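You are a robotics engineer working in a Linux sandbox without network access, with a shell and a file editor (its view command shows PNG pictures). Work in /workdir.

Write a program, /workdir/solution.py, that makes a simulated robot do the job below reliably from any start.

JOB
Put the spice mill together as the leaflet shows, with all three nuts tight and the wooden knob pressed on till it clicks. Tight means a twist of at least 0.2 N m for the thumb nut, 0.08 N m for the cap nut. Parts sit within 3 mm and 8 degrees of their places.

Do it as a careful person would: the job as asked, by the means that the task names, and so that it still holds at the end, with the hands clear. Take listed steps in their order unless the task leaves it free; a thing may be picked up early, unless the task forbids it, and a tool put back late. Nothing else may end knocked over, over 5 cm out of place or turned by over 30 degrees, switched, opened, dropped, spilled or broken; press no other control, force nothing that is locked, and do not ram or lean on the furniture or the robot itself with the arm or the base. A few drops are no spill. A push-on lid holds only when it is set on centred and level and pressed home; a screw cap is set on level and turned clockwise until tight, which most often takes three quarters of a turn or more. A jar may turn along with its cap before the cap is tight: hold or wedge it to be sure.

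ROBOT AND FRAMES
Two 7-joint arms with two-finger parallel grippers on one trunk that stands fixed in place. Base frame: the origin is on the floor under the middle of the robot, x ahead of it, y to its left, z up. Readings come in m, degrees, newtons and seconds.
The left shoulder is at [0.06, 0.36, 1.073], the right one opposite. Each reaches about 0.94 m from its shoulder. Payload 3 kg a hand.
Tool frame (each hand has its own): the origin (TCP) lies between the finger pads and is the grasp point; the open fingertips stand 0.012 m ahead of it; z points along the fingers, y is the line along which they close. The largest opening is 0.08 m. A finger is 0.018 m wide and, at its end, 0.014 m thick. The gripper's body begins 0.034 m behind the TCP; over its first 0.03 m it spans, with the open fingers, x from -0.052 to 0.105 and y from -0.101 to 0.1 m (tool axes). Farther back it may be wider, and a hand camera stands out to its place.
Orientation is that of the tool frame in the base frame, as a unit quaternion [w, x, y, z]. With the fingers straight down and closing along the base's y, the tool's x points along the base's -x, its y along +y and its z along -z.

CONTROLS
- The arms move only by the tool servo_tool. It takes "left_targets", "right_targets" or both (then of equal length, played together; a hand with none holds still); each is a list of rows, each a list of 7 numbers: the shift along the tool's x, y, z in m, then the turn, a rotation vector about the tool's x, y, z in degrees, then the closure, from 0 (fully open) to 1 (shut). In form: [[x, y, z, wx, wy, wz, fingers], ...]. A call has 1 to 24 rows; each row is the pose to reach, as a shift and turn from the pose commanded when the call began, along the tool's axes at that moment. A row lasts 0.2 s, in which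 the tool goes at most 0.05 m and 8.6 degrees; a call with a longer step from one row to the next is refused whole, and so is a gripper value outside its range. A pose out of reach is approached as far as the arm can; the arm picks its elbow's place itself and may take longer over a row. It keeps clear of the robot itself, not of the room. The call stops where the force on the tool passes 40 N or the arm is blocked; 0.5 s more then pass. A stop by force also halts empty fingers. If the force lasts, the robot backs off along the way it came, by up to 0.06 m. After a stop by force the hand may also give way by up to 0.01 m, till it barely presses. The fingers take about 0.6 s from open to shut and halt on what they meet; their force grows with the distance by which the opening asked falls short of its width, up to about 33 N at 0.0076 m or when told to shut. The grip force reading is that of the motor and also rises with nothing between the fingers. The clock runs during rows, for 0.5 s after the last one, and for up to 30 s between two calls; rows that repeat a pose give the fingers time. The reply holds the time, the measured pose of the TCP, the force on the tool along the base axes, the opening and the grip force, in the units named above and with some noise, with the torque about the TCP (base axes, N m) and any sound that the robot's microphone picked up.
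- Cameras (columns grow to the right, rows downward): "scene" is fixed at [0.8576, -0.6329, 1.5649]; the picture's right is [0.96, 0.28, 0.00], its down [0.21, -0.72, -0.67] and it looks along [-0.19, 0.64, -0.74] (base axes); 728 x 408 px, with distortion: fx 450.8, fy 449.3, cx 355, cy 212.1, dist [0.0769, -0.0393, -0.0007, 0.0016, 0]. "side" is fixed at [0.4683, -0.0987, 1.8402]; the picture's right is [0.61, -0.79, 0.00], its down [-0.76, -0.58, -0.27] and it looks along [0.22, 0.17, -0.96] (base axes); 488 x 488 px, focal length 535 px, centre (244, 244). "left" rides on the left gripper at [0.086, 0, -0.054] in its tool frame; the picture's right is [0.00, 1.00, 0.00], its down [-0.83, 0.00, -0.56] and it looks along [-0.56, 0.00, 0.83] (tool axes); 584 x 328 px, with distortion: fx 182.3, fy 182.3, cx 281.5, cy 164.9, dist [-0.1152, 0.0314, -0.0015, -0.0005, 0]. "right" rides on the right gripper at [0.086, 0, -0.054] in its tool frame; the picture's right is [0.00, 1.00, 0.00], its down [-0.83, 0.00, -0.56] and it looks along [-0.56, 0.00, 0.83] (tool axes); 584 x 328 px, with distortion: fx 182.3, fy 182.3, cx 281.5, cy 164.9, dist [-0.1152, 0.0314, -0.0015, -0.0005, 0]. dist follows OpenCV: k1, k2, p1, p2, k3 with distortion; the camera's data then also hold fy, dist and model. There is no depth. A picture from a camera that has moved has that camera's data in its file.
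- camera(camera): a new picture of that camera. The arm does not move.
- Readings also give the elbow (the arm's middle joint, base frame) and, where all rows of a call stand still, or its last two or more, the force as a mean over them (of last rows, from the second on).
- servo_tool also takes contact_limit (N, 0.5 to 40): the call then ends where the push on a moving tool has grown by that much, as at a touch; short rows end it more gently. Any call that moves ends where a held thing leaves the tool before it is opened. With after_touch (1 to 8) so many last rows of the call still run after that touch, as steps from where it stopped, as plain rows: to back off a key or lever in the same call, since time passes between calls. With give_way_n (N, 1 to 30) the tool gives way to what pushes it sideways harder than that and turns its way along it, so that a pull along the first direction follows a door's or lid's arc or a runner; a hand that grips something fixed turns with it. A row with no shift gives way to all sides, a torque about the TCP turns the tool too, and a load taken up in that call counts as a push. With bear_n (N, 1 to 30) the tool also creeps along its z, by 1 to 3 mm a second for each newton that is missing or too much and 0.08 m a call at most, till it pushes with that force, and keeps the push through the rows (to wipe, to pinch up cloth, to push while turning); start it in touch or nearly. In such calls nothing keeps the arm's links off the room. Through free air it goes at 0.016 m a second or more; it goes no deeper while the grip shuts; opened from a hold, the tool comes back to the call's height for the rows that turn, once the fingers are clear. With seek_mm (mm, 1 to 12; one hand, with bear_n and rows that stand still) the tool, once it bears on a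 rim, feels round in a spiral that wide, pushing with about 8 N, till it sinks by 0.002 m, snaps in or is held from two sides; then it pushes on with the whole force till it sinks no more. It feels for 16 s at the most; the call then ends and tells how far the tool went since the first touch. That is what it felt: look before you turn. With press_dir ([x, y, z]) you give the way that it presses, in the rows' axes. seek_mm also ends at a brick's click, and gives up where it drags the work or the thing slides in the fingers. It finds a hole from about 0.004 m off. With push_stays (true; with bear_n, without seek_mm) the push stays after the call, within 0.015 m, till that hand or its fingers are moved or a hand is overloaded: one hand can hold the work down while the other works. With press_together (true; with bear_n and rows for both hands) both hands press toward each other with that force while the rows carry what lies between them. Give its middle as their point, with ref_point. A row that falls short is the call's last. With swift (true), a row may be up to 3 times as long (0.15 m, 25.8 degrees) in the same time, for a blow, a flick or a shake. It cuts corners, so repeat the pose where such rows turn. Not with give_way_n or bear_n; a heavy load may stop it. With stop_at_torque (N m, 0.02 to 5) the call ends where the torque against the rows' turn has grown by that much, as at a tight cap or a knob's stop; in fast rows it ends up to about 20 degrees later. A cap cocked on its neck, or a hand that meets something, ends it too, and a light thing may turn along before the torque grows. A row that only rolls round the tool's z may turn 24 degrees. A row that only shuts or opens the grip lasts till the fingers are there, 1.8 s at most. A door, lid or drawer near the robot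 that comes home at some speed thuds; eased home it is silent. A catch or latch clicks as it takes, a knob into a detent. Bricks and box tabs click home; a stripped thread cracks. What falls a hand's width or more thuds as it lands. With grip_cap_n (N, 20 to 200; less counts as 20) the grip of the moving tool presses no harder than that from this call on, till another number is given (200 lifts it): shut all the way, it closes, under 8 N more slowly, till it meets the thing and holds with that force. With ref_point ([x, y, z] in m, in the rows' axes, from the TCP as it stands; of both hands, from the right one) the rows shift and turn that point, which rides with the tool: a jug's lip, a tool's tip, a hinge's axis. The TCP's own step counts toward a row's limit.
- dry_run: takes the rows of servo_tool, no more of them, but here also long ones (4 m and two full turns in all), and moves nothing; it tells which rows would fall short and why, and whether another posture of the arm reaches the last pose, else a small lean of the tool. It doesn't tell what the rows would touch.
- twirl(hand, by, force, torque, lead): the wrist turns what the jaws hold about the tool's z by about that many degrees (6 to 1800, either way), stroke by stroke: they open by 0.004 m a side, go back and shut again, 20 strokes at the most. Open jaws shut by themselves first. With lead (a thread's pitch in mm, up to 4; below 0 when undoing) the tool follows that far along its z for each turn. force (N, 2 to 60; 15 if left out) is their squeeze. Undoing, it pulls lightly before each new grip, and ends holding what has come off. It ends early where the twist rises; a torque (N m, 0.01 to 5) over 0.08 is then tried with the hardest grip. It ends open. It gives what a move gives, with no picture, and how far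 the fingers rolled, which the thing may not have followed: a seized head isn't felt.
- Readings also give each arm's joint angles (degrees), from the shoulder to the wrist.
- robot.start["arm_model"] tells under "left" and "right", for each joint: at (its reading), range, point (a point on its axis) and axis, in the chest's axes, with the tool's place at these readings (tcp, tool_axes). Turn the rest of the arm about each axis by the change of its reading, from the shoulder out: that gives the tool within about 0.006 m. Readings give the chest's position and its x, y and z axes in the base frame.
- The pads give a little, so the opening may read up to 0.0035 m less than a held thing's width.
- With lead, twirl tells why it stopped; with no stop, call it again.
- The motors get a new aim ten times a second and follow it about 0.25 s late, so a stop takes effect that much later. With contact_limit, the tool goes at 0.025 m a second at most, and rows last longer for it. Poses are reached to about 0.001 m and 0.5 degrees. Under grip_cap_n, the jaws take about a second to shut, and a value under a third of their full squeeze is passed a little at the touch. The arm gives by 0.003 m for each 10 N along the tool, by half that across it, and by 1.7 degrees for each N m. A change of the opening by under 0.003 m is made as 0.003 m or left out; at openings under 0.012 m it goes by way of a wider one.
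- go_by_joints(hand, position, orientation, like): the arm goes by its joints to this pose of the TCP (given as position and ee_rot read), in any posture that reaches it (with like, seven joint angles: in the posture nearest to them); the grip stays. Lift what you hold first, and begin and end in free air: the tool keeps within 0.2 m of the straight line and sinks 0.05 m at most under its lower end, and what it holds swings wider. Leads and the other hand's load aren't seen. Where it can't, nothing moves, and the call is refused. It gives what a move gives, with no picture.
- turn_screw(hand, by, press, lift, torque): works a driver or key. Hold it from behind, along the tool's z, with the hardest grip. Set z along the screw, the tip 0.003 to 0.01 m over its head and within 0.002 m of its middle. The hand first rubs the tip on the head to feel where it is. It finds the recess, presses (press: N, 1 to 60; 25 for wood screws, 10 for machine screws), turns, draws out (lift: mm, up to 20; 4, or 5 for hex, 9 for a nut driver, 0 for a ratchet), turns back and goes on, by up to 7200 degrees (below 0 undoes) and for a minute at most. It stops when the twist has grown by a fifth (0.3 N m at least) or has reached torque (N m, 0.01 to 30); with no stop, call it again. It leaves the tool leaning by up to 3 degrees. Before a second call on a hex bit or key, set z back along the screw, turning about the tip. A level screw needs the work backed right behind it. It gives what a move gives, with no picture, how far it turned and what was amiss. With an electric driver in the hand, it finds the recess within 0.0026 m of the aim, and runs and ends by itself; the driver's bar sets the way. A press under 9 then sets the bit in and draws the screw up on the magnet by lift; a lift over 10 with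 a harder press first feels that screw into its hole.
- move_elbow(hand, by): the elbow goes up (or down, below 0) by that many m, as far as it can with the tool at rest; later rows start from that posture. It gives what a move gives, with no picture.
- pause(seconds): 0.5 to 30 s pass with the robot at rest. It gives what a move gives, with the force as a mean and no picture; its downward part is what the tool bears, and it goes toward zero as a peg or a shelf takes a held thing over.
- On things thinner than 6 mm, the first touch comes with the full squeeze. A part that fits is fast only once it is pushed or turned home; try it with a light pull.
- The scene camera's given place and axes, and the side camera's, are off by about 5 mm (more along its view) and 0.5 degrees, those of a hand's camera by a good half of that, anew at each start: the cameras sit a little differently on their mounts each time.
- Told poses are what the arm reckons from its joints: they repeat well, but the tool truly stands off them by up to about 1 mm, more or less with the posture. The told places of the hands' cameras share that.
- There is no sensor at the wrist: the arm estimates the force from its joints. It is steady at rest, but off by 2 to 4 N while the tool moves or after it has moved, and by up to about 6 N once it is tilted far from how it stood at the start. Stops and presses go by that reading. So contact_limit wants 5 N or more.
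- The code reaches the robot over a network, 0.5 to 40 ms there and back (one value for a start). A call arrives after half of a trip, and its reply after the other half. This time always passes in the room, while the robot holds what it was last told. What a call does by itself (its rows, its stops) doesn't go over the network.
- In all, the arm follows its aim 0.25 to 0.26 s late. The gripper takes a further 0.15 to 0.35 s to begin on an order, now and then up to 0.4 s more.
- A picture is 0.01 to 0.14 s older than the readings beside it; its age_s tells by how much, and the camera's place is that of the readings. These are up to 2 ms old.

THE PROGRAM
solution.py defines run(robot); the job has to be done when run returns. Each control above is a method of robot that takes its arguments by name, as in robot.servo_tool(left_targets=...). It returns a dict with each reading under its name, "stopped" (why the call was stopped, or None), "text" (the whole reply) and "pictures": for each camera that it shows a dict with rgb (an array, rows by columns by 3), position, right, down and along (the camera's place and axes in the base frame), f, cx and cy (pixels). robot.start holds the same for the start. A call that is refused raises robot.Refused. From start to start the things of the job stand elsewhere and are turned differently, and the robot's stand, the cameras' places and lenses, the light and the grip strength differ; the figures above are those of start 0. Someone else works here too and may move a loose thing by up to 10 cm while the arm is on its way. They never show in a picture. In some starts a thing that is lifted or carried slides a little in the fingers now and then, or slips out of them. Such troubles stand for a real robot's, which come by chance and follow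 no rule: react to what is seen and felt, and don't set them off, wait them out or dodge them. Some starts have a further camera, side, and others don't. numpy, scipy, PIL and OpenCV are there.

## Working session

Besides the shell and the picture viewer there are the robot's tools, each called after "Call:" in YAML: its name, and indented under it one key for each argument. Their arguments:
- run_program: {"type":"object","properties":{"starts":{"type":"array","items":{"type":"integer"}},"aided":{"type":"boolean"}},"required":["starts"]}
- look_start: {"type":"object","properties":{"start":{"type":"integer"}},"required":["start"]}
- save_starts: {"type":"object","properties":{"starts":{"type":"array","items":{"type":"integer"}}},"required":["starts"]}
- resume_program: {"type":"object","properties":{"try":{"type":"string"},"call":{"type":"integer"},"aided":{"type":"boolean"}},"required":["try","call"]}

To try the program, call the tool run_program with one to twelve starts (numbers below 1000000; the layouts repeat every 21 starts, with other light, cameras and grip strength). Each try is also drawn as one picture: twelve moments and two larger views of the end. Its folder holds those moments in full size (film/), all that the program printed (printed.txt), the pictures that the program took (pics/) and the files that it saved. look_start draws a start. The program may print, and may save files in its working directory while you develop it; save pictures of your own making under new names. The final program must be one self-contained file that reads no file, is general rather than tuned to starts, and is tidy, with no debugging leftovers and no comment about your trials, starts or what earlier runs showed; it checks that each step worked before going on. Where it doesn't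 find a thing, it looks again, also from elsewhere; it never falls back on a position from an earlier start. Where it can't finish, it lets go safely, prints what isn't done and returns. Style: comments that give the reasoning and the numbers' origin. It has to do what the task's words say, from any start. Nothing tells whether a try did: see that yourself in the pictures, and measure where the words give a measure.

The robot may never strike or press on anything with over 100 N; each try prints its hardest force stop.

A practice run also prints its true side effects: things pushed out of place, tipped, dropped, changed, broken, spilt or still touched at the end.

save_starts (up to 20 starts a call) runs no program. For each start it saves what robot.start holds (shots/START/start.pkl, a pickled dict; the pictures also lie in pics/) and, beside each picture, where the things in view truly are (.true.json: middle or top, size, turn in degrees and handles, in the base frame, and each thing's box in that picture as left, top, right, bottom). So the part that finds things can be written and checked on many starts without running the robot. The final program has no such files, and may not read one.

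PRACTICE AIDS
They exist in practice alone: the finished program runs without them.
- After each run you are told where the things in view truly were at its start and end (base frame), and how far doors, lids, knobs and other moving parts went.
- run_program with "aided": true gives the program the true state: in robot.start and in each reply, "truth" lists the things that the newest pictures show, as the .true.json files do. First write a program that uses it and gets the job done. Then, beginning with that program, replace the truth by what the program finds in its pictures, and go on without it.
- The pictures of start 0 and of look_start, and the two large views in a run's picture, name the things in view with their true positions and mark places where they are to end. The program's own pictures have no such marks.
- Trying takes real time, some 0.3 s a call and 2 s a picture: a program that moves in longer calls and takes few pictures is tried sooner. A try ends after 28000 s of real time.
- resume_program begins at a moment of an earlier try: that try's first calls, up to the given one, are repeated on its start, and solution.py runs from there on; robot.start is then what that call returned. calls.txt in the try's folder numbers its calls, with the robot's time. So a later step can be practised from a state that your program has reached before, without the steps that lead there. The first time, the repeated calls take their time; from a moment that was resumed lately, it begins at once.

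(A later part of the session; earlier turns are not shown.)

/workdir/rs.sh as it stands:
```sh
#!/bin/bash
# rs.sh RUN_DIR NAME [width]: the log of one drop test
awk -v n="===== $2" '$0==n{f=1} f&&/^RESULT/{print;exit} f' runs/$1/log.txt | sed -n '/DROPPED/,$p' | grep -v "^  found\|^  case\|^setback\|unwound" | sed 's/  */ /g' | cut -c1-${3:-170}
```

Call:
run_program:
  starts: [117,118,119,120,121,122,123,124,125,126,127,128]
  aided: true

```text
start 117: the program ran to its end; ended at 1088 s after 828 calls; force stops 0; side effects: none; picture: runs/038_start117/film.png
truly, at the start (base frame, m): mill case middle [0.758, 0.096, 0.82], turned -81.0 degrees; spice drawer middle [0.68, 0.249, 0.761], turned -93.0 degrees; mill shaft middle [0.807, 0.235, 0.813], turned -112.0 degrees; cone burr middle [0.754, 0.332, 0.752], turned -117.0 degrees; ring burr middle [0.688, 0.324, 0.75], turned -88.0 degrees; brass hopper middle [0.837, 0.358, 0.761], turned -87.0 degrees; iron bridge middle [0.829, -0.134, 0.745], turned -96.0 degrees; bronze bush middle [0.874, -0.036, 0.75], turned -125.0 degrees; spacer ring middle [0.707, -0.038, 0.746], turned -114.0 degrees; crank arm middle [0.613, -0.043, 0.753], turned -80.0 degrees; thumb nut middle [0.716, -0.226, 0.748], turned -71.0 degrees; thumb nut middle [0.798, -0.294, 0.748], turned -125.0 degrees; cap nut middle [0.782, -0.239, 0.751], turned -59.0 degrees; wooden knob middle [0.627, -0.163, 0.757], turned -73.0 degrees; shaft holder middle [0.807, 0.235, 0.753], turned -112.0 degrees
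truly, at the end (base frame, m): 
shaft:FAIL4 crank:ok1 cap nut:ok1 bridge:ok1 thumb nut:ok1

start 118: the program ran to its end; ended at 1114 s after 1005 calls; force stops 0; side effects: mill ring on the floor; picture: runs/038_start118/film.png
truly, at the start (base frame, m): mill case middle [0.792, 0.06, 0.82], turned -117.0 degrees; spice drawer middle [0.623, 0.253, 0.761], turned -78.0 degrees; mill shaft middle [0.834, 0.25, 0.813], turned -109.0 degrees; cone burr middle [0.815, 0.323, 0.752], turned -103.0 degrees; ring burr middle [0.669, 0.393, 0.75], turned -118.0 degrees; brass hopper middle [0.777, 0.404, 0.761], turned -88.0 degrees; iron bridge middle [0.855, -0.119, 0.745], turned -75.0 degrees; bronze bush middle [0.749, -0.092, 0.75], turned -60.0 degrees; spacer ring middle [0.795, -0.157, 0.746], turned -93.0 degrees; crank arm middle [0.631, 0.009, 0.753], turned -100.0 degrees; thumb nut middle [0.762, -0.226, 0.748], turned -96.0 degrees; thumb nut middle [0.687, -0.315, 0.748], turned -75.0 degrees; cap nut middle [0.83, -0.295, 0.751], turned -127.0 degrees; wooden knob middle [0.675, -0.23, 0.757], turned -111.0 degrees; shaft holder middle [0.834, 0.25, 0.753], turned -109.0 degrees
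truly, at the end (base frame, m): 
shaft:FAIL4 ring:FAIL4 knob:ok1 bush:ok2 spacer:ok1

start 119: the program ran to its end; ended at 2926 s after 2553 calls; force stops 0; side effects: mill nut1 on the floor; picture: runs/038_start119/film.png
truly, at the start (base frame, m): mill case middle [0.737, 0.049, 0.82], turned -94.0 degrees; spice drawer middle [0.649, 0.275, 0.761], turned -75.0 degrees; mill shaft middle [0.784, 0.215, 0.813], turned -117.0 degrees; cone burr middle [0.771, 0.29, 0.752], turned -62.0 degrees; ring burr middle [0.699, 0.356, 0.75], turned -88.0 degrees; brass hopper middle [0.901, 0.356, 0.761], turned -54.0 degrees; iron bridge middle [0.844, -0.168, 0.745], turned -91.0 degrees; bronze bush middle [0.649, -0.062, 0.75], turned -101.0 degrees; spacer ring middle [0.781, -0.177, 0.746], turned -73.0 degrees; crank arm middle [0.671, -0.155, 0.753], turned -86.0 degrees; thumb nut middle [0.798, -0.233, 0.748], turned -93.0 degrees; thumb nut middle [0.811, -0.324, 0.748], turned -107.0 degrees; cap nut middle [0.932, -0.226, 0.751], turned -60.0 degrees; wooden knob middle [0.741, -0.301, 0.757], turned -78.0 degrees; shaft holder middle [0.784, 0.215, 0.753], turned -117.0 degrees
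truly, at the end (base frame, m): mill case middle [0.737, 0.049, 0.82], turned -94.0 degrees; spice drawer middle [0.629, 0.204, 0.761], turned -56.0 degrees; mill shaft middle [0.737, 0.049, 0.866], turned 45.0 degrees; cone burr middle [0.767, -0.095, 0.752], turned 171.0 degrees; ring burr middle [0.781, 0.374, 0.75], turned -89.0 degrees; brass hopper middle [0.648, 0.326, 0.761], turned 93.0 degrees; iron bridge middle [0.844, -0.168, 0.745], turned -91.0 degrees; bronze bush middle [0.649, -0.062, 0.75], turned -101.0 degrees; spacer ring middle [0.779, -0.174, 0.746], turned -71.0 degrees; crank arm middle [0.671, -0.155, 0.753], turned -86.0 degrees; thumb nut middle [0.811, -0.32, 0.748], turned 7.0 degrees; thumb nut middle [0.305, -0.733, 0.007], turned -153.0 degrees; cap nut middle [0.735, -0.229, 0.754], turned 89.0 degrees; wooden knob middle [0.741, -0.301, 0.757], turned -78.0 degrees; star knob middle [0.67, 0.695, 0.751], turned -90.0 degrees; shaft holder middle [0.784, 0.215, 0.753], turned -118.0 degrees
shaft:ok1 thumb nut:FAIL4 cone:ok2 ring:FAIL4 cap nut:FAIL4

start 120: the program ran to its end; ended at 1231 s after 944 calls; force stops 0; side effects: none; picture: runs/038_start120/film.png
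truly, at the start (base frame, m): mill case middle [0.779, 0.08, 0.82], turned -55.0 degrees; spice drawer middle [0.62, 0.243, 0.761], turned -86.0 degrees; mill shaft middle [0.841, 0.246, 0.813], turned -104.0 degrees; cone burr middle [0.751, 0.344, 0.752], turned -90.0 degrees; ring burr middle [0.682, 0.351, 0.75], turned -86.0 degrees; brass hopper middle [0.924, 0.368, 0.761], turned -78.0 degrees; iron bridge middle [0.817, -0.114, 0.745], turned -96.0 degrees; bronze bush middle [0.763, -0.107, 0.75], turned -67.0 degrees; spacer ring middle [0.682, -0.069, 0.746], turned -56.0 degrees; crank arm middle [0.585, -0.013, 0.753], turned -86.0 degrees; thumb nut middle [0.751, -0.245, 0.748], turned -104.0 degrees; thumb nut middle [0.751, -0.331, 0.748], turned -93.0 degrees; cap nut middle [0.802, -0.219, 0.751], turned -55.0 degrees; wooden knob middle [0.601, -0.118, 0.757], turned -97.0 degrees; shaft holder middle [0.841, 0.246, 0.753], turned -104.0 degrees
truly, at the end (base frame, m): mill case middle [0.758, 0.088, 0.82], turned -55.0 degrees; spice drawer middle [0.62, 0.243, 0.761], turned -86.0 degrees; mill shaft middle [0.902, 0.285, 0.762], turned -43.0 degrees; cone burr middle [0.741, 0.343, 0.752], turned -95.0 degrees; ring burr middle [0.682, 0.351, 0.75], turned -86.0 degrees; brass hopper middle [0.824, 0.348, 0.761], turned -39.0 degrees; iron bridge middle [0.781, -0.141, 0.745], turned -14.0 degrees; bronze bush middle [0.747, -0.065, 0.75], turned 70.0 degrees; spacer ring middle [0.682, -0.069, 0.746], turned -56.0 degrees; crank arm middle [0.628, 0.031, 0.753], turned 156.0 degrees; thumb nut middle [0.751, -0.245, 0.748], turned -104.0 degrees; thumb nut middle [0.751, -0.331, 0.748], turned -93.0 degrees; cap nut middle [0.802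, -0.219, 0.751], turned -55.0 degrees; wooden knob middle [0.601, -0.118, 0.757], turned -97.0 degrees; star knob middle [0.67, 0.695, 0.751], turned -90.0 degrees; shaft holder middle [0.842, 0.246, 0.753], turned -104.0 degrees
shaft:FAIL4 bush:ok2 crank:ok1 hopper:ok1 bridge:ok1

start 121: the program ran to its end; ended at 1068 s after 842 calls; force stops 1, the hardest at 40 N; side effects: none; picture: runs/038_start121/film.png
truly, at the start (base frame, m): mill case middle [0.79, 0.061, 0.82], turned -60.0 degrees; spice drawer middle [0.703, 0.255, 0.761], turned -120.0 degrees; mill shaft middle [0.849, 0.224, 0.813], turned -89.0 degrees; cone burr middle [0.759, 0.364, 0.752], turned -101.0 degrees; ring burr middle [0.682, 0.372, 0.75], turned -124.0 degrees; brass hopper middle [0.86, 0.39, 0.761], turned -82.0 degrees; iron bridge middle [0.848, -0.149, 0.745], turned -83.0 degrees; bronze bush middle [0.679, -0.092, 0.75], turned -62.0 degrees; spacer ring middle [0.714, -0.151, 0.746], turned -99.0 degrees; crank arm middle [0.602, -0.118, 0.753], turned -76.0 degrees; thumb nut middle [0.713, -0.269, 0.748], turned -113.0 degrees; thumb nut middle [0.781, -0.218, 0.748], turned -71.0 degrees; cap nut middle [0.896, -0.272, 0.751], turned -60.0 degrees; wooden knob middle [0.659, -0.159, 0.757], turned -102.0 degrees; shaft holder middle [0.849, 0.224, 0.753], turned -89.0 degrees
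truly, at the end (base frame, m): mill case middle [0.751, 0.074, 0.82], turned -60.0 degrees; spice drawer middle [0.644, 0.295, 0.761], turned -99.0 degrees; mill shaft middle [0.752, 0.074, 0.866], turned 76.0 degrees; cone burr middle [0.759, 0.364, 0.752], turned -101.0 degrees; ring burr middle [0.682, 0.372, 0.75], turned -124.0 degrees; brass hopper middle [0.779, 0.29, 0.761], turned -54.0 degrees; iron bridge middle [0.848, -0.149, 0.745], turned -83.0 degrees; bronze bush middle [0.67, -0.079, 0.75], turned -61.0 degrees; spacer ring middle [0.765, -0.14, 0.746], turned -168.0 degrees; crank arm middle [0.629, 0.028, 0.753], turned 69.0 degrees; thumb nut middle [0.713, -0.269, 0.748], turned -113.0 degrees; thumb nut middle [0.781, -0.219, 0.748], turned -72.0 degrees; cap nut middle [0.625, -0.172, 0.751], turned -18.0 degrees; wooden knob middle [0.645, -0.135, 0.757], turned -129.0 degrees; star knob middle [0.67, 0.695, 0.751], turned -90.0 degrees
shaft:ok2 hopper:ok1 spacer:ok1 crank:ok1 cap nut:ok1

start 122: the program ran to its end; ended at 991 s after 758 calls; force stops 0; side effects: none; picture: runs/038_start122/film.png
truly, at the start (base frame, m): mill case middle [0.792, 0.078, 0.82], turned -104.0 degrees; spice drawer middle [0.641, 0.258, 0.761], turned -80.0 degrees; mill shaft middle [0.829, 0.225, 0.813], turned -86.0 degrees; cone burr middle [0.787, 0.316, 0.752], turned -101.0 degrees; ring burr middle [0.753, 0.401, 0.75], turned -71.0 degrees; brass hopper middle [0.895, 0.376, 0.761], turned -109.0 degrees; iron bridge middle [0.84, -0.125, 0.745], turned -92.0 degrees; bronze bush middle [0.747, -0.098, 0.75], turned -76.0 degrees; spacer ring middle [0.725, -0.169, 0.746], turned -82.0 degrees; crank arm middle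 [0.623, -0.084, 0.753], turned -61.0 degrees; thumb nut middle [0.807, -0.237, 0.748], turned -79.0 degrees; thumb nut middle [0.748, -0.224, 0.748], turned -68.0 degrees; cap nut middle [0.753, -0.302, 0.751], turned -110.0 degrees; wooden knob middle [0.596, -0.185, 0.757], turned -55.0 degrees
truly, at the end (base frame, m): 
shaft:ok1 knob:ok1 bush:ok1 ring:ok1 bridge:ok1

start 123: the program ran to its end; ended at 884 s after 724 calls; force stops 0; side effects: mill crank was dropped, not set down; mill hopper was dropped, not set down; mill shaft was dropped, not set down; picture: runs/038_start123/film.png
truly, at the start (base frame, m): mill case middle [0.796, 0.084, 0.82], turned -96.0 degrees; spice drawer middle [0.642, 0.16, 0.761], turned -117.0 degrees; mill shaft middle [0.815, 0.225, 0.813], turned -124.0 degrees; cone burr middle [0.799, 0.363, 0.752], turned -84.0 degrees; ring burr middle [0.723, 0.395, 0.75], turned -65.0 degrees; brass hopper middle [0.929, 0.363, 0.761], turned -74.0 degrees; iron bridge middle [0.851, -0.103, 0.745], turned -91.0 degrees; bronze bush middle [0.654, 0.055, 0.75], turned -124.0 degrees; spacer ring middle [0.769, -0.085, 0.746], turned -54.0 degrees; crank arm middle [0.601, -0.086, 0.753], turned -85.0 degrees; thumb nut middle [0.716, -0.273, 0.748], turned -69.0 degrees; thumb nut middle [0.7, -0.329, 0.748], turned -86.0 degrees; cap nut middle [0.778, -0.215, 0.751], turned -91.0 degrees; wooden knob middle [0.612, -0.209, 0.757], turned -127.0 degrees; shaft holder middle [0.815, 0.225, 0.753], turned -124.0 degrees
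truly, at the end (base frame, m): mill case middle [0.786, 0.083, 0.82], turned -97.0 degrees; spice drawer middle [0.63, 0.234, 0.761], turned -58.0 degrees; mill shaft middle [0.786, 0.083, 0.866], turned -39.0 degrees; cone burr middle [0.798, 0.364, 0.752], turned -84.0 degrees; ring burr middle [0.725, 0.396, 0.75], turned -64.0 degrees; brass hopper middle [0.637, 0.098, 0.761], turned -86.0 degrees; iron bridge middle [0.851, -0.103, 0.745], turned -91.0 degrees; bronze bush middle [0.675, -0.125, 0.75], turned -134.0 degrees; spacer ring middle [0.769, -0.085, 0.746], turned -54.0 degrees; crank arm middle [0.612, -0.087, 0.753], turned -104.0 degrees; thumb nut middle [0.716, -0.273, 0.748], turned -69.0 degrees; thumb nut middle [0.7, -0.329, 0.748], turned -86.0 degrees; cap nut middle [0.635, -0.224, 0.751], turned -69.0 degrees; wooden knob middle [0.612, -0.209, 0.757], turned -127.0 degrees; star knob middle [0.67, 0.695, 0.751], turned -90.0 degrees; shaft holder middle [0.819, 0.228, 0.753], turned -123.0 degrees
shaft:ok1 crank:ok1 cap nut:ok1 ring:ok1 hopper:ok1

start 124: the program ran to its end; ended at 1268 s after 1073 calls; force stops 0; side effects: none; picture: runs/038_start124/film.png
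truly, at the start (base frame, m): mill case middle [0.793, 0.077, 0.82], turned -60.0 degrees; spice drawer middle [0.705, 0.232, 0.761], turned -89.0 degrees; mill shaft middle [0.83, 0.222, 0.813], turned -88.0 degrees; cone burr middle [0.793, 0.285, 0.752], turned -82.0 degrees; ring burr middle [0.691, 0.317, 0.75], turned -123.0 degrees; brass hopper middle [0.939, 0.329, 0.761], turned -64.0 degrees; iron bridge middle [0.83, -0.116, 0.745], turned -97.0 degrees; bronze bush middle [0.732, -0.053, 0.75], turned -96.0 degrees; spacer ring middle [0.762, -0.181, 0.746], turned -89.0 degrees; crank arm middle [0.643, -0.096, 0.753], turned -84.0 degrees; thumb nut middle [0.713, -0.108, 0.748], turned -84.0 degrees; thumb nut middle [0.765, -0.266, 0.748], turned -62.0 degrees; cap nut middle [0.78, -0.317, 0.751], turned -113.0 degrees; wooden knob middle [0.591, -0.236, 0.757], turned -66.0 degrees; shaft holder middle [0.83, 0.222, 0.753], turned -88.0 degrees
truly, at the end (base frame, m): mill case middle [0.762, 0.093, 0.82], turned -64.0 degrees; spice drawer middle [0.705, 0.232, 0.761], turned -89.0 degrees; mill shaft middle [0.945, 0.274, 0.747], turned -64.0 degrees; ring burr middle [0.691, 0.317, 0.75], turned -123.0 degrees; brass hopper middle [0.939, 0.329, 0.761], turned -64.0 degrees; iron bridge middle [0.83, -0.116, 0.745], turned -97.0 degrees; bronze bush middle [0.732, -0.053, 0.75], turned -96.0 degrees; spacer ring middle [0.762, -0.181, 0.746], turned -89.0 degrees; crank arm middle [0.643, -0.096, 0.753], turned -84.0 degrees; thumb nut middle [0.646, 0.025, 0.748], turned 75.0 degrees; thumb nut middle [0.794, -0.303, 0.748], turned 74.0 degrees; cap nut middle [0.576, -0.195, 0.751], turned -109.0 degrees; wooden knob middle [0.591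, -0.236, 0.757], turned -66.0 degrees; star knob middle [0.67, 0.695, 0.751], turned -90.0 degrees
shaft:FAIL4 cone:FAIL4 second thumb nut:ok1 cap nut:ok1 thumb nut:ok1

start 125: the program ran to its end; ended at 1225 s after 963 calls; force stops 0; side effects: none; picture: runs/038_start125/film.png
truly, at the start (base frame, m): mill case middle [0.774, 0.083, 0.82], turned -100.0 degrees; spice drawer middle [0.637, 0.235, 0.761], turned -104.0 degrees; mill shaft middle [0.776, 0.254, 0.813], turned -82.0 degrees; cone burr middle [0.85, 0.28, 0.752], turned -76.0 degrees; ring burr middle [0.637, 0.381, 0.75], turned -102.0 degrees; brass hopper middle [0.938, 0.359, 0.761], turned -109.0 degrees; iron bridge middle [0.831, -0.149, 0.745], turned -70.0 degrees; bronze bush middle [0.695, -0.104, 0.75], turned -118.0 degrees; spacer ring middle [0.74, -0.167, 0.746], turned -52.0 degrees; crank arm middle [0.631, -0.001, 0.753], turned -122.0 degrees; thumb nut middle [0.71, -0.229, 0.748], turned -86.0 degrees; thumb nut middle [0.766, -0.282, 0.748], turned -99.0 degrees; cap nut middle [0.906, -0.214, 0.751], turned -59.0 degrees; wooden knob middle [0.631, -0.136, 0.757], turned -79.0 degrees; shaft holder middle [0.776, 0.254, 0.753], turned -82.0 degrees
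truly, at the end (base frame, m): 
shaft:ok1 cone:ok2 ring:ok1 hopper:ok1 spacer:ok2

start 126: the program ran to its end; ended at 1404 s after 1123 calls; force stops 0; side effects: mill knob on the floor; picture: runs/038_start126/film.png
truly, at the start (base frame, m): mill case middle [0.765, 0.087, 0.82], turned -102.0 degrees; spice drawer middle [0.656, 0.23, 0.761], turned -90.0 degrees; mill shaft middle [0.779, 0.236, 0.813], turned -80.0 degrees; cone burr middle [0.688, 0.297, 0.752], turned -55.0 degrees; ring burr middle [0.688, 0.372, 0.75], turned -98.0 degrees; brass hopper middle [0.918, 0.339, 0.761], turned -116.0 degrees; iron bridge middle [0.839, -0.101, 0.745], turned -103.0 degrees; bronze bush middle [0.666, -0.091, 0.75], turned -62.0 degrees; spacer ring middle [0.76, -0.121, 0.746], turned -114.0 degrees; crank arm middle [0.63, -0.004, 0.753], turned -90.0 degrees; thumb nut middle [0.715, -0.176, 0.748], turned -83.0 degrees; thumb nut middle [0.772, -0.304, 0.748], turned -67.0 degrees; cap nut middle [0.745, -0.24, 0.751], turned -75.0 degrees; wooden knob middle [0.597, -0.163, 0.757], turned -93.0 degrees; shaft holder middle [0.779, 0.236, 0.753], turned -80.0 degrees
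truly, at the end (base frame, m): mill case middle [0.765, 0.087, 0.82], turned -102.0 degrees; spice drawer middle [0.742, 0.091, 0.775], turned -102.0 degrees; mill shaft middle [0.765, 0.087, 0.866], turned -120.0 degrees; cone burr middle [0.813, 0.387, 0.752], turned -165.0 degrees; ring burr middle [0.688, 0.372, 0.75], turned -98.0 degrees; brass hopper middle [0.649, 0.267, 0.761], turned -118.0 degrees; iron bridge middle [0.839, -0.101, 0.745], turned -103.0 degrees; bronze bush middle [0.666, -0.091, 0.75], turned -62.0 degrees; spacer ring middle [0.76, -0.121, 0.746], turned -114.0 degrees; crank arm middle [0.63, -0.004, 0.753], turned -90.0 degrees; thumb nut middle [0.672, -0.185, 0.748], turned 75.0 degrees; thumb nut middle [0.772, -0.304, 0.748], turned -67.0 degrees; cap nut middle [0.745, -0.24, 0.751], turned -75.0 degrees; shaft holder middle [0.773, 0.232, 0.753], turned -75.0 degrees; star knob middle [0.67, 0.695, 0.751], turned -90.0 degrees
drawer:ok0 shaft:ok1 knob:FAIL4 hopper:ok1 thumb nut:ok1 cone:ok2

start 127: the program ran to its end; ended at 1131 s after 1012 calls; force stops 0; side effects: mill dome on the floor; picture: runs/038_start127/film.png
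truly, at the start (base frame, m): mill case middle [0.764, 0.073, 0.82], turned -93.0 degrees; spice drawer middle [0.676, 0.277, 0.761], turned -107.0 degrees; mill shaft middle [0.868, 0.247, 0.813], turned -111.0 degrees; cone burr middle [0.784, 0.292, 0.752], turned -77.0 degrees; ring burr middle [0.694, 0.388, 0.75], turned -95.0 degrees; brass hopper middle [0.914, 0.366, 0.761], turned -108.0 degrees; iron bridge middle [0.817, -0.124, 0.745], turned -89.0 degrees; bronze bush middle [0.714, -0.088, 0.75], turned -99.0 degrees; spacer ring middle [0.764, -0.091, 0.746], turned -94.0 degrees; crank arm middle [0.635, 0.02, 0.753], turned -79.0 degrees; thumb nut middle [0.72, -0.203, 0.748], turned -61.0 degrees; thumb nut middle [0.871, -0.332, 0.748], turned -69.0 degrees; cap nut middle [0.794, -0.272, 0.751], turned -79.0 degrees; wooden knob middle [0.783, -0.222, 0.757], turned -109.0 degrees
truly, at the end (base frame, m): mill case middle [0.764, 0.073, 0.82], turned -93.0 degrees; spice drawer middle [0.74, 0.074, 0.775], turned -93.0 degrees; mill shaft middle [0.764, 0.073, 0.866], turned 118.0 degrees; cone burr middle [0.781, 0.293, 0.752], turned -76.0 degrees; ring burr middle [0.661, 0.347, 0.75], turned -112.0 degrees; brass hopper middle [0.914, 0.366, 0.761], turned -108.0 degrees; iron bridge middle [0.822, -0.058, 0.753], turned -87.0 degrees; bronze bush middle [0.714, -0.088, 0.75], turned -99.0 degrees; spacer ring middle [0.889, -0.027, 0.746], turned -139.0 degrees; crank arm middle [0.646, -0.051, 0.753], turned -100.0 degrees; thumb nut middle [0.72, -0.203, 0.748], turned -61.0 degrees; thumb nut middle [0.871, -0.333, 0.748], turned -70.0 degrees; cap nut middle [0.911, -0.706, 0.014], turned -95.0 degrees; wooden knob middle [0.783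, -0.222, 0.757], turned -109.0 degrees; star knob middle [0.67, 0.695, 0.751], turned -90.0 degrees
drawer:ok0 shaft:ok1 ring:ok1 bridge:ok1 cap nut:FAIL4 spacer:FAIL4

start 128: the program ran to its end; ended at 1315 s after 1069 calls; force stops 0; side effects: mill ring on the floor; picture: runs/038_start128/film.png
truly, at the start (base frame, m): mill case middle [0.784, 0.086, 0.82], turned -116.0 degrees; spice drawer middle [0.65, 0.25, 0.761], turned -97.0 degrees; mill shaft middle [0.797, 0.249, 0.813], turned -100.0 degrees; cone burr middle [0.765, 0.325, 0.752], turned -93.0 degrees; ring burr middle [0.611, 0.336, 0.75], turned -82.0 degrees; brass hopper middle [0.85, 0.395, 0.761], turned -74.0 degrees; iron bridge middle [0.836, -0.162, 0.745], turned -103.0 degrees; bronze bush middle [0.816, -0.058, 0.75], turned -84.0 degrees; spacer ring middle [0.675, -0.166, 0.746], turned -114.0 degrees; crank arm middle [0.604, -0.069, 0.753], turned -61.0 degrees; thumb nut middle [0.711, -0.24, 0.748], turned -96.0 degrees; thumb nut middle [0.738, -0.306, 0.748], turned -114.0 degrees; cap nut middle [0.905, -0.232, 0.751], turned -96.0 degrees; wooden knob middle [0.616, -0.157, 0.757], turned -61.0 degrees; shaft holder middle [0.797, 0.249, 0.753], turned -100.0 degrees; mill leaflet middle [0.996, 0.065, 0.873], turned -88.0 degrees
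truly, at the end (base frame, m): mill case middle [0.784, 0.086, 0.82], turned -116.0 degrees; spice drawer middle [0.65, 0.25, 0.761], turned -97.0 degrees; mill shaft middle [0.786, 0.269, 0.771], turned 103.0 degrees; cone burr middle [0.751, 0.387, 0.752], turned -41.0 degrees; ring burr middle [0.911, -0.238, 0.022], turned 154.0 degrees; brass hopper middle [0.85, 0.395, 0.761], turned -74.0 degrees; iron bridge middle [0.836, -0.162, 0.745], turned -103.0 degrees; bronze bush middle [0.85, -0.054, 0.75], turned -89.0 degrees; spacer ring middle [0.675, -0.167, 0.746], turned -112.0 degrees; crank arm middle [0.604, -0.069, 0.753], turned -61.0 degrees; thumb nut middle [0.711, -0.24, 0.748], turned -96.0 degrees; thumb nut middle [0.738, -0.306, 0.748], turned -114.0 degrees; cap nut middle [0.905, -0.232, 0.751], turned -96.0 degrees; wooden knob middle [0.664, -0.147, 0.758], turned 140.0 degrees; shaft holder middle [0.798, 0.248, 0.753], turned -100.0 degrees; star knob middle [0.67, 0.695, 0.751], turned -90.0 degrees
shaft:FAIL4 knob:ok1 cone:ok1 ring:FAIL4 bush:ok1
```

```bash
cd /workdir; for s in 117 118 120 124 128; do echo "--- $s"; ./rs.sh 038_start$s shaft 200 | head -24; done
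```

```text
--- 117
DROPPED shaft from [806. 235. 984.] -26
MISHAP Mishap('forced drop') ['t=125 p=[806.1 218.5 983.5] F=[-1.4 1.5 0.1] Mz=0.07 w=0.0 g=16.1 ']
 truth shaft [795. 191. 733.] tilt 92 | in case [-88. 51.4 -7. ] -7
#25 survey t=166 cpu=26 {'shaft': (795, 191, 733, 92)}
 #41 examined shaft 0.56 [730.1 190.6 748.8] yaw -179.3 lean 92.0[err [ 0.3 0.4 -0.5] tilt 92]
plan shaft at [730.1 190.6 748.8] yaw -179.3 lean 92.0: None
plan shaft at [730.1 190.6 748.8] yaw -179.3 lean 92.0: None
 way shaft left 0 inf 8.09
plan drawer at [651.3 251.3 740. ] yaw -92.8 lean 0.0: right cost 4.6 tilt 35->35 wind -3->-63 goal [616.9 110.6 740. ] yaw -152.8 lean 0.0 t=184
 #47 confirm drawer moved [ 0.3 -0.6] -0.2 lean 0 q 0.74
 #48 confirm drawer moved [0. 0.1] -0.3 lean 0 q 0.72
 #49 confirm drawer moved [0.1 0.3] 0.0 lean 0 q 0.71
 grasped t=234 p=[647.1 250.3 769.3] F=[-0.2 0.4 -0.9] Mz=0.13 w=59.8 g=20.6 59
 #51 confirm shaft moved [-0.1 4.7] -2.5 lean 92 q 0.53
 drag t=270 p=[751.6 193.3 771.4] F=[0.1 3.1 0. ] Mz=0.09 w=0.0 g=15.0 the force on the tool changed by as much as was a shaft [-139.99 -1.64 0. ] [-37.36 1.17 5.06]
 unwind t=288 p=[634.1 222.6 859.2] F=[-1.8 2. -1.3] Mz=0.03 w=79.6 g=0.1 [-14.5, 28.6, 21.7, 117.9, -137.0, 3.7, -55.9]
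 #55 examined shaft 0.52 [715.8 204.2 751.3] yaw 176.6 lean 93.9[err [-0.2 0.3 -0.2] tilt 92]
plan shaft at [715.8 204.2 751.3] yaw 176.6 lean 93.9: None
plan shaft at [715.8 204.2 751.3] yaw 176.6 lean 93.9: None
MISHAP Mishap('no hand can get at the shaft') ['t=300 p=[706. 134.1 860.2] F=[-0.1 0.8 -1.7] Mz=0.08 w=79.6 g=0.1 ']
 unwind t=345 p=[ 609.2 430.1 1089.5] F=[-2.8 0.5 -1.9] Mz=-0.07 w=79.6 g=0.1 [64.0, 0.7, -71.5, 115.5, 0.9, 64.3, -117.9]
#61 survey t=363 cpu=88 {'shaft': (781, 200, 732, 92)}
 #78 examined shaft 0.54 [715.4 201.7 748.8] yaw 177.7 lean 92.0[err [-0.4 -0.8 -0.5] tilt 92]
plan shaft at [715.4 201.7 748.8] yaw 177.7 lean 92.0: None
--- 118
DROPPED shaft from [834. 251. 955.] -28
MISHAP Mishap('forced drop') ['t=139 p=[868.7 222. 955.4] F=[-0.2 0.9 -2.3] Mz=0.01 w=0.0 g=28.0 ']
 truth shaft [846. 190. 732.] tilt 92 | in case [-142.5 -8.9 -8. ] 71
 !! left <genexpr><play<<genexpr><move<<genexpr><withdraw t=143 p=[867. 222.2 974.7] F=[-2.3 -0.9 -3.4] Mz=-0.05 w=7.9 g=0.1 {'left hand out of reach, approached as far as the arm can': 'row 5 (row 5:
 !! left <genexpr><play<<genexpr><move<<genexpr><withdraw t=144 p=[866. 222.8 983.1] F=[-1.5 -0.6 -2.9] Mz=-0.06 w=7.9 g=0.0 {'left hand out of reach, approached as far as the arm can': 'row 3 (row 3:
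 !! left <genexpr><play<<genexpr><move<<genexpr><withdraw t=146 p=[865.8 223.1 991.4] F=[-1.1 -0.8 -2.4] Mz=-0.08 w=7.9 g=0.1 {'left hand out of reach, approached as far as the arm can': 'row 3 (row 3
#30 survey t=181 cpu=26 {'shaft': (846, 190, 732, 92)}
 #46 examined shaft 0.52 [794.6 153.2 757.8] yaw -141.7 lean 96.7[err [-0.6 3.3 3.1] tilt 92]
plan shaft at [794.6 153.2 757.8] yaw -141.7 lean 96.7: None
plan shaft at [794.6 153.2 757.8] yaw -141.7 lean 96.7: None
MISHAP Mishap('no hand can get at the shaft') ['t=196 p=[798.5 125. 959.3] F=[-0.9 -3.5 -1.9] Mz=0.28 w=79.9 g=0.0 ']
#51 survey t=251 cpu=51 {'shaft': (846, 190, 732, 92)}
 #68 examined shaft 0.54 [799.3 144.5 748.8] yaw -137.9 lean 92.0[err [ 1.7 -1.7 -0.5] tilt 92]
plan shaft at [799.3 144.5 748.8] yaw -137.9 lean 92.0: None
plan shaft at [799.3 144.5 748.8] yaw -137.9 lean 92.0: None
MISHAP Mishap('no hand can get at the shaft') ['t=265 p=[840.1 137.2 934.8] F=[-1.7 -3.4 -0.6] Mz=0.21 w=79.9 g=0.1 ']
#73 survey t=319 cpu=74 {'shaft': (846, 190, 732, 92)}
 #90 examined shaft 0.53 [799.5 146.9 748.8] yaw -139.6 lean 92.0[err [ 3.1 -0.8 -0.5] tilt 92]
plan shaft at [799.5 146.9 748.8] yaw -139.6 lean 92.0: None
plan shaft at [799.5 146.9 748.8] yaw -139.6 lean 92.0: None
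MISHAP Mishap('no hand can get at the shaft') ['t=335 p=[865.3 172.5 897.6] F=[-2. -2.8 -3. ] Mz=0.26 w=79.9 g=0.1 ']
RESULT shaft:FAIL4
--- 120
DROPPED shaft from [ 841. 246. 1014.] -26
MISHAP Mishap('forced drop') ['t=145 p=[ 807.9 251.7 1013.2] F=[-1.2 1. -1.8] Mz=0.01 w=0.0 g=16.9 ']
 truth shaft [902. 285. 731.] tilt 107 | in case [-78.8 231. -9. ] 12
#30 survey t=184 cpu=26 {'shaft': (902, 285, 731, 107)}
 unwind t=200 p=[ 445.7 -229.1 858.9] F=[ 0.6 -0.9 1.3] Mz=0.07 w=80.0 g=0.0 [-55.8, 11.0, 67.8, 150.6, -162.7, 13.0, -29.0]
 unwind t=211 p=[ 509.8 -133.7 859. ] F=[ 0.4 -1.4 3.3] Mz=0.34 w=80.0 g=0.1 [-105.8, -29.2, 129.9, 152.9, -22.0, -32.9, -140.6]
 #50 examined shaft 0.00 None
 unwind t=218 p=[ 553.9 -266. 859. ] F=[ 1.5 -0.5 3.9] Mz=0.26 w=80.0 g=0.1 [150.8, -25.2, -139.5, 153.8, 12.4, -31.9, -208.4]
 unwind t=233 p=[456.9 151.9 857.9] F=[3.1 1. 0.9] Mz=-0.15 w=79.8 g=0.0 [-30.7, 15.1, 51.4, 143.8, -157.6, 12.1, -35.6]
 unwind t=246 p=[568.2 170.7 858.7] F=[ 1.5 0.9 -0.5] Mz=0.02 w=79.8 g=0.1 [121.2, -54.0, -112.2, 134.5, -125.1, 27.5, -104.0]
 #57 examined shaft 0.00 None
 unwind t=258 p=[502.4 47.9 859. ] F=[0.9 0.9 0.1] Mz=-0.02 w=79.8 g=0.0 [4.9, 21.6, 24.4, 129.0, -134.8, 9.8, -49.9]
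 #60 examined shaft 0.22 [1036.6 517.6 763.3] yaw -0.1 lean 98.5[err [ 70.2 236. -8.4] tilt 107]
 #63 inspect shaft high 2.7 lean 0 q 0.16
MISHAP Mishap('not found: shaft') ['t=292 p=[639.4 47.8 917.7] F=[-0.1 0.1 -0.8] Mz=0.07 w=79.8 g=0.0 ']
 unwind t=297 p=[640.1 48. 962.8] F=[-1.3 -0.5 -1.6] Mz=-0.26 w=79.8 g=0.0 [93.0, 40.6, -65.0, 121.7, -10.4, 13.5, -108.9]
#67 survey t=334 cpu=56 {'shaft': (902, 285, 731, 107)}
 #83 examined shaft 0.24 [ 958.4 -193.1 748.8] yaw 178.8 lean 92.0[err [ 121.6 -479.5 -15.5] tilt 107]
 #84 examined shaft 0.10 [562. -19.9 805. ] yaw -81.4 lean 116.0[err [-348.8 -247. 14.4] tilt 107]
 unwind t=395 p=[585.2 450.1 859.2] F=[ 0.5 0.9 -1.4] Mz=-0.18 w=79.8 g=0.0 [-21.9, 19.6, 8.1, 127.0, -152.6, 5.1, -29.1]
 unwind t=404 p=[593.5 562.7 859.4] F=[-1.6 1.7 0.2] Mz=-0.16 w=79.8 g=0.0 [90.3, -46.6, -120.2, 127.8, -123.4, 19.6, -97.7]
 #89 examined shaft 0.25 [601.3 519.9 759.3] yaw 180.0 lean 96.8[err [-236. 237.4 -10.5] tilt 107]
 #92 inspect shaft high 3.2 lean 0 q 0.19
MISHAP Mishap('not found: shaft') ['t=428 p=[632.8 80.3 918.1] F=[-0.9 0.1 -3.7] Mz=0.00 w=79.8 g=0.1 ']
--- 124
DROPPED shaft from [ 830. 223. 1056.] -26
MISHAP Mishap('forced drop') ['t=146 p=[ 801.7 238. 1055.4] F=[-0.5 -0.6 0.3] Mz=0.06 w=0.0 g=20.2 ']
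 truth shaft [945. 274. 733.] tilt 92 | in case [-70.8 251.9 -7. ] -3
#30 survey t=185 cpu=27 {'shaft': (945, 274, 733, 92)}
 #46 examined shaft 0.55 [885. 245.6 748.8] yaw -154.6 lean 92.0[err [-1.1 -0.4 -0.5] tilt 92]
plan shaft at [885. 245.6 748.8] yaw -154.6 lean 92.0: None
plan shaft at [885. 245.6 748.8] yaw -154.6 lean 92.0: left cost 36.5 tilt 20->20 wind 25->-30 goal [ 594.4 -170.8 749.3] yaw 150.0 lean 92.0 t=199
 #50 confirm shaft moved [ 1.9 -1.2] 0.2 lean 92 q 0.72
 !! left <genexpr><play<<genexpr><move<pick<pick t=222 p=[891.8 247. 786.1] F=[-2.8 0.6 0.2] Mz=0.00 w=25.7 g=0.1 the arm was blocked (forearm on something outside {'the left forearm leant on somethin
MISHAP Mishap('the fingers did not get down to the shaft') ["t=222 p=[891.8 247. 786.1] F=[-2.8 0.6 0.2] Mz=0.00 w=25.7 g=0.1 the arm was blocked (forearm on something outside {'the left forearm leant
#52 survey t=260 cpu=53 {'shaft': (945, 274, 733, 92)}
 #69 examined shaft 0.53 [886.6 246.2 748.8] yaw -155.1 lean 92.0[err [ 0.7 -0.3 -0.5] tilt 92]
plan shaft at [886.6 246.2 748.8] yaw -155.1 lean 92.0: None
plan shaft at [886.6 246.2 748.8] yaw -155.1 lean 92.0: left cost 36.9 tilt 20->20 wind 25->-30 goal [ 594.4 -170.8 749.3] yaw 150.0 lean 92.0 t=274
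 #73 confirm shaft moved [ 0.9 -0.8] 0.2 lean 92 q 0.67
 !! left <genexpr><play<<genexpr><move<pick<pick t=296 p=[890.3 247.5 785. ] F=[-1. -0.1 0.7] Mz=0.10 w=25.1 g=0.1 the arm was blocked (forearm on something outside {'the left forearm leant on somethi
MISHAP Mishap('the fingers did not get down to the shaft') ["t=296 p=[890.3 247.5 785. ] F=[-1. -0.1 0.7] Mz=0.10 w=25.1 g=0.1 the arm was blocked (forearm on something outside {'the left forearm lean
#75 survey t=335 cpu=77 {'shaft': (945, 274, 733, 92)}
 #92 examined shaft 0.52 [885.4 248.1 748.8] yaw -156.3 lean 92.0[err [ 0.2 0.2 -0.5] tilt 92]
plan shaft at [885.4 248.1 748.8] yaw -156.3 lean 92.0: None
plan shaft at [885.4 248.1 748.8] yaw -156.3 lean 92.0: left cost 36.4 tilt 20->20 wind 24->-30 goal [ 594.4 -170.8 749.3] yaw 150.0 lean 92.0 t=349
 #96 confirm shaft moved [ 2.2 -3.8] 1.6 lean 92 q 0.73
plan shaft at [887.6 244.3 748.8] yaw -154.8 lean 92.0: None
MISHAP Mishap('no hand can get at the shaft') ["t=369 p=[877.7 244.9 801.6] F=[0.7 1.3 1.4] Mz=0.13 w=25.7 g=0.0 {'hardest press of base, trunk or arm so far': '41 N'}"]
--- 128
DROPPED shaft from [ 797. 248. 1016.] -38
MISHAP Mishap('forced drop') ['t=118 p=[ 836.3 265.6 1016.3] F=[-0.7 -1.2 -0.4] Mz=-0.07 w=0.0 g=22.6 ']
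 truth shaft [786. 269. 761.] tilt 90 | in case [-165.4 -78.4 21. ] -141
#25 survey t=156 cpu=25 {'shaft': (786, 269, 761, 90)}
 unwind t=168 p=[454.9 143. 858. ] F=[-0.6 0.1 0.1] Mz=-0.05 w=79.9 g=0.1 [-60.5, 40.4, 74.0, 149.7, -135.6, 28.2, -79.8]
 unwind t=180 p=[566.6 160.8 858.4] F=[-1.9 -1.2 -0.1] Mz=0.01 w=79.9 g=0.1 [123.0, -53.3, -112.8, 134.0, -125.2, 26.8, -103.2]
 #45 examined shaft 0.00 None
 unwind t=188 p=[499. 39. 859.8] F=[-0.7 -0.5 1. ] Mz=-0.14 w=79.9 g=0.0 [6.8, 21.6, 23.6, 128.5, -135.2, 9.6, -49.3]
 unwind t=202 p=[ 451.8 -172.4 858.5] F=[-1.9 -1.4 -0.9] Mz=0.13 w=79.9 g=0.2 [-38.0, 14.1, 56.6, 145.9, -159.9, 12.1, -33.4]
 unwind t=212 p=[504.3 -69.9 858.9] F=[-2.5 0.8 -1.3] Mz=-0.10 w=79.9 g=0.1 [-12.0, 23.1, 38.8, 132.5, -132.5, 14.3, -56.5]
 #52 examined shaft 0.00 None
 unwind t=224 p=[ 563.5 -193.2 859.5] F=[-2.4 -0.9 -0.5] Mz=0.00 w=79.9 g=0.1 [162.3, -26.6, -142.3, 148.8, 14.9, -29.1, -209.8]
 #55 examined shaft 0.00 None
 #58 inspect shaft high 2.7 lean 0 q 0.15
MISHAP Mishap('not found: shaft') ['t=240 p=[658.5 103.3 918. ] F=[-3.4 -2.2 0.2] Mz=0.11 w=79.9 g=0.1 ']
 unwind t=245 p=[658.7 103.2 963.5] F=[-2.5 -2.1 0.9] Mz=0.04 w=79.9 g=0.0 [95.8, 65.4, -68.2, 96.5, 38.3, 26.5, -142.2]
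#62 survey t=276 cpu=44 {'shaft': (786, 269, 761, 90)}
 #78 examined shaft 0.30 [1003.6 515.8 770.4] yaw -177.2 lean 103.1[err [280.9 251.6 -15.5] tilt 90]
 unwind t=309 p=[ 474.4 -249.6 859.1] F=[-2. -0.8 -0.5] Mz=0.01 w=79.9 g=0.1 [-57.9, 17.5, 64.1, 146.5, -163.6, 11.7, -37.7]
 unwind t=322 p=[ 468.5 -136.4 858.9] F=[-1.4 0.6 0. ] Mz=0.04 w=79.9 g=0.0 [124.0, -37.4, -106.5, 148.2, -131.0, 32.0, -72.8]
 #83 examined shaft 0.00 None
 unwind t=331 p=[ 583.5 -216.1 859.7] F=[-2.8 -1.3 -0.5] Mz=0.09 w=79.9 g=0.1 [163.8, -26.9, -145.1, 146.4, 19.1, -29.0, -209.8]
 #86 examined shaft 0.22 [627.6 516.8 766.8] yaw -179.6 lean 99.3[err [-94.1 251.6 -14.7] tilt 90]
 #89 inspect shaft high 2.3 lean 0 q 0.19
```

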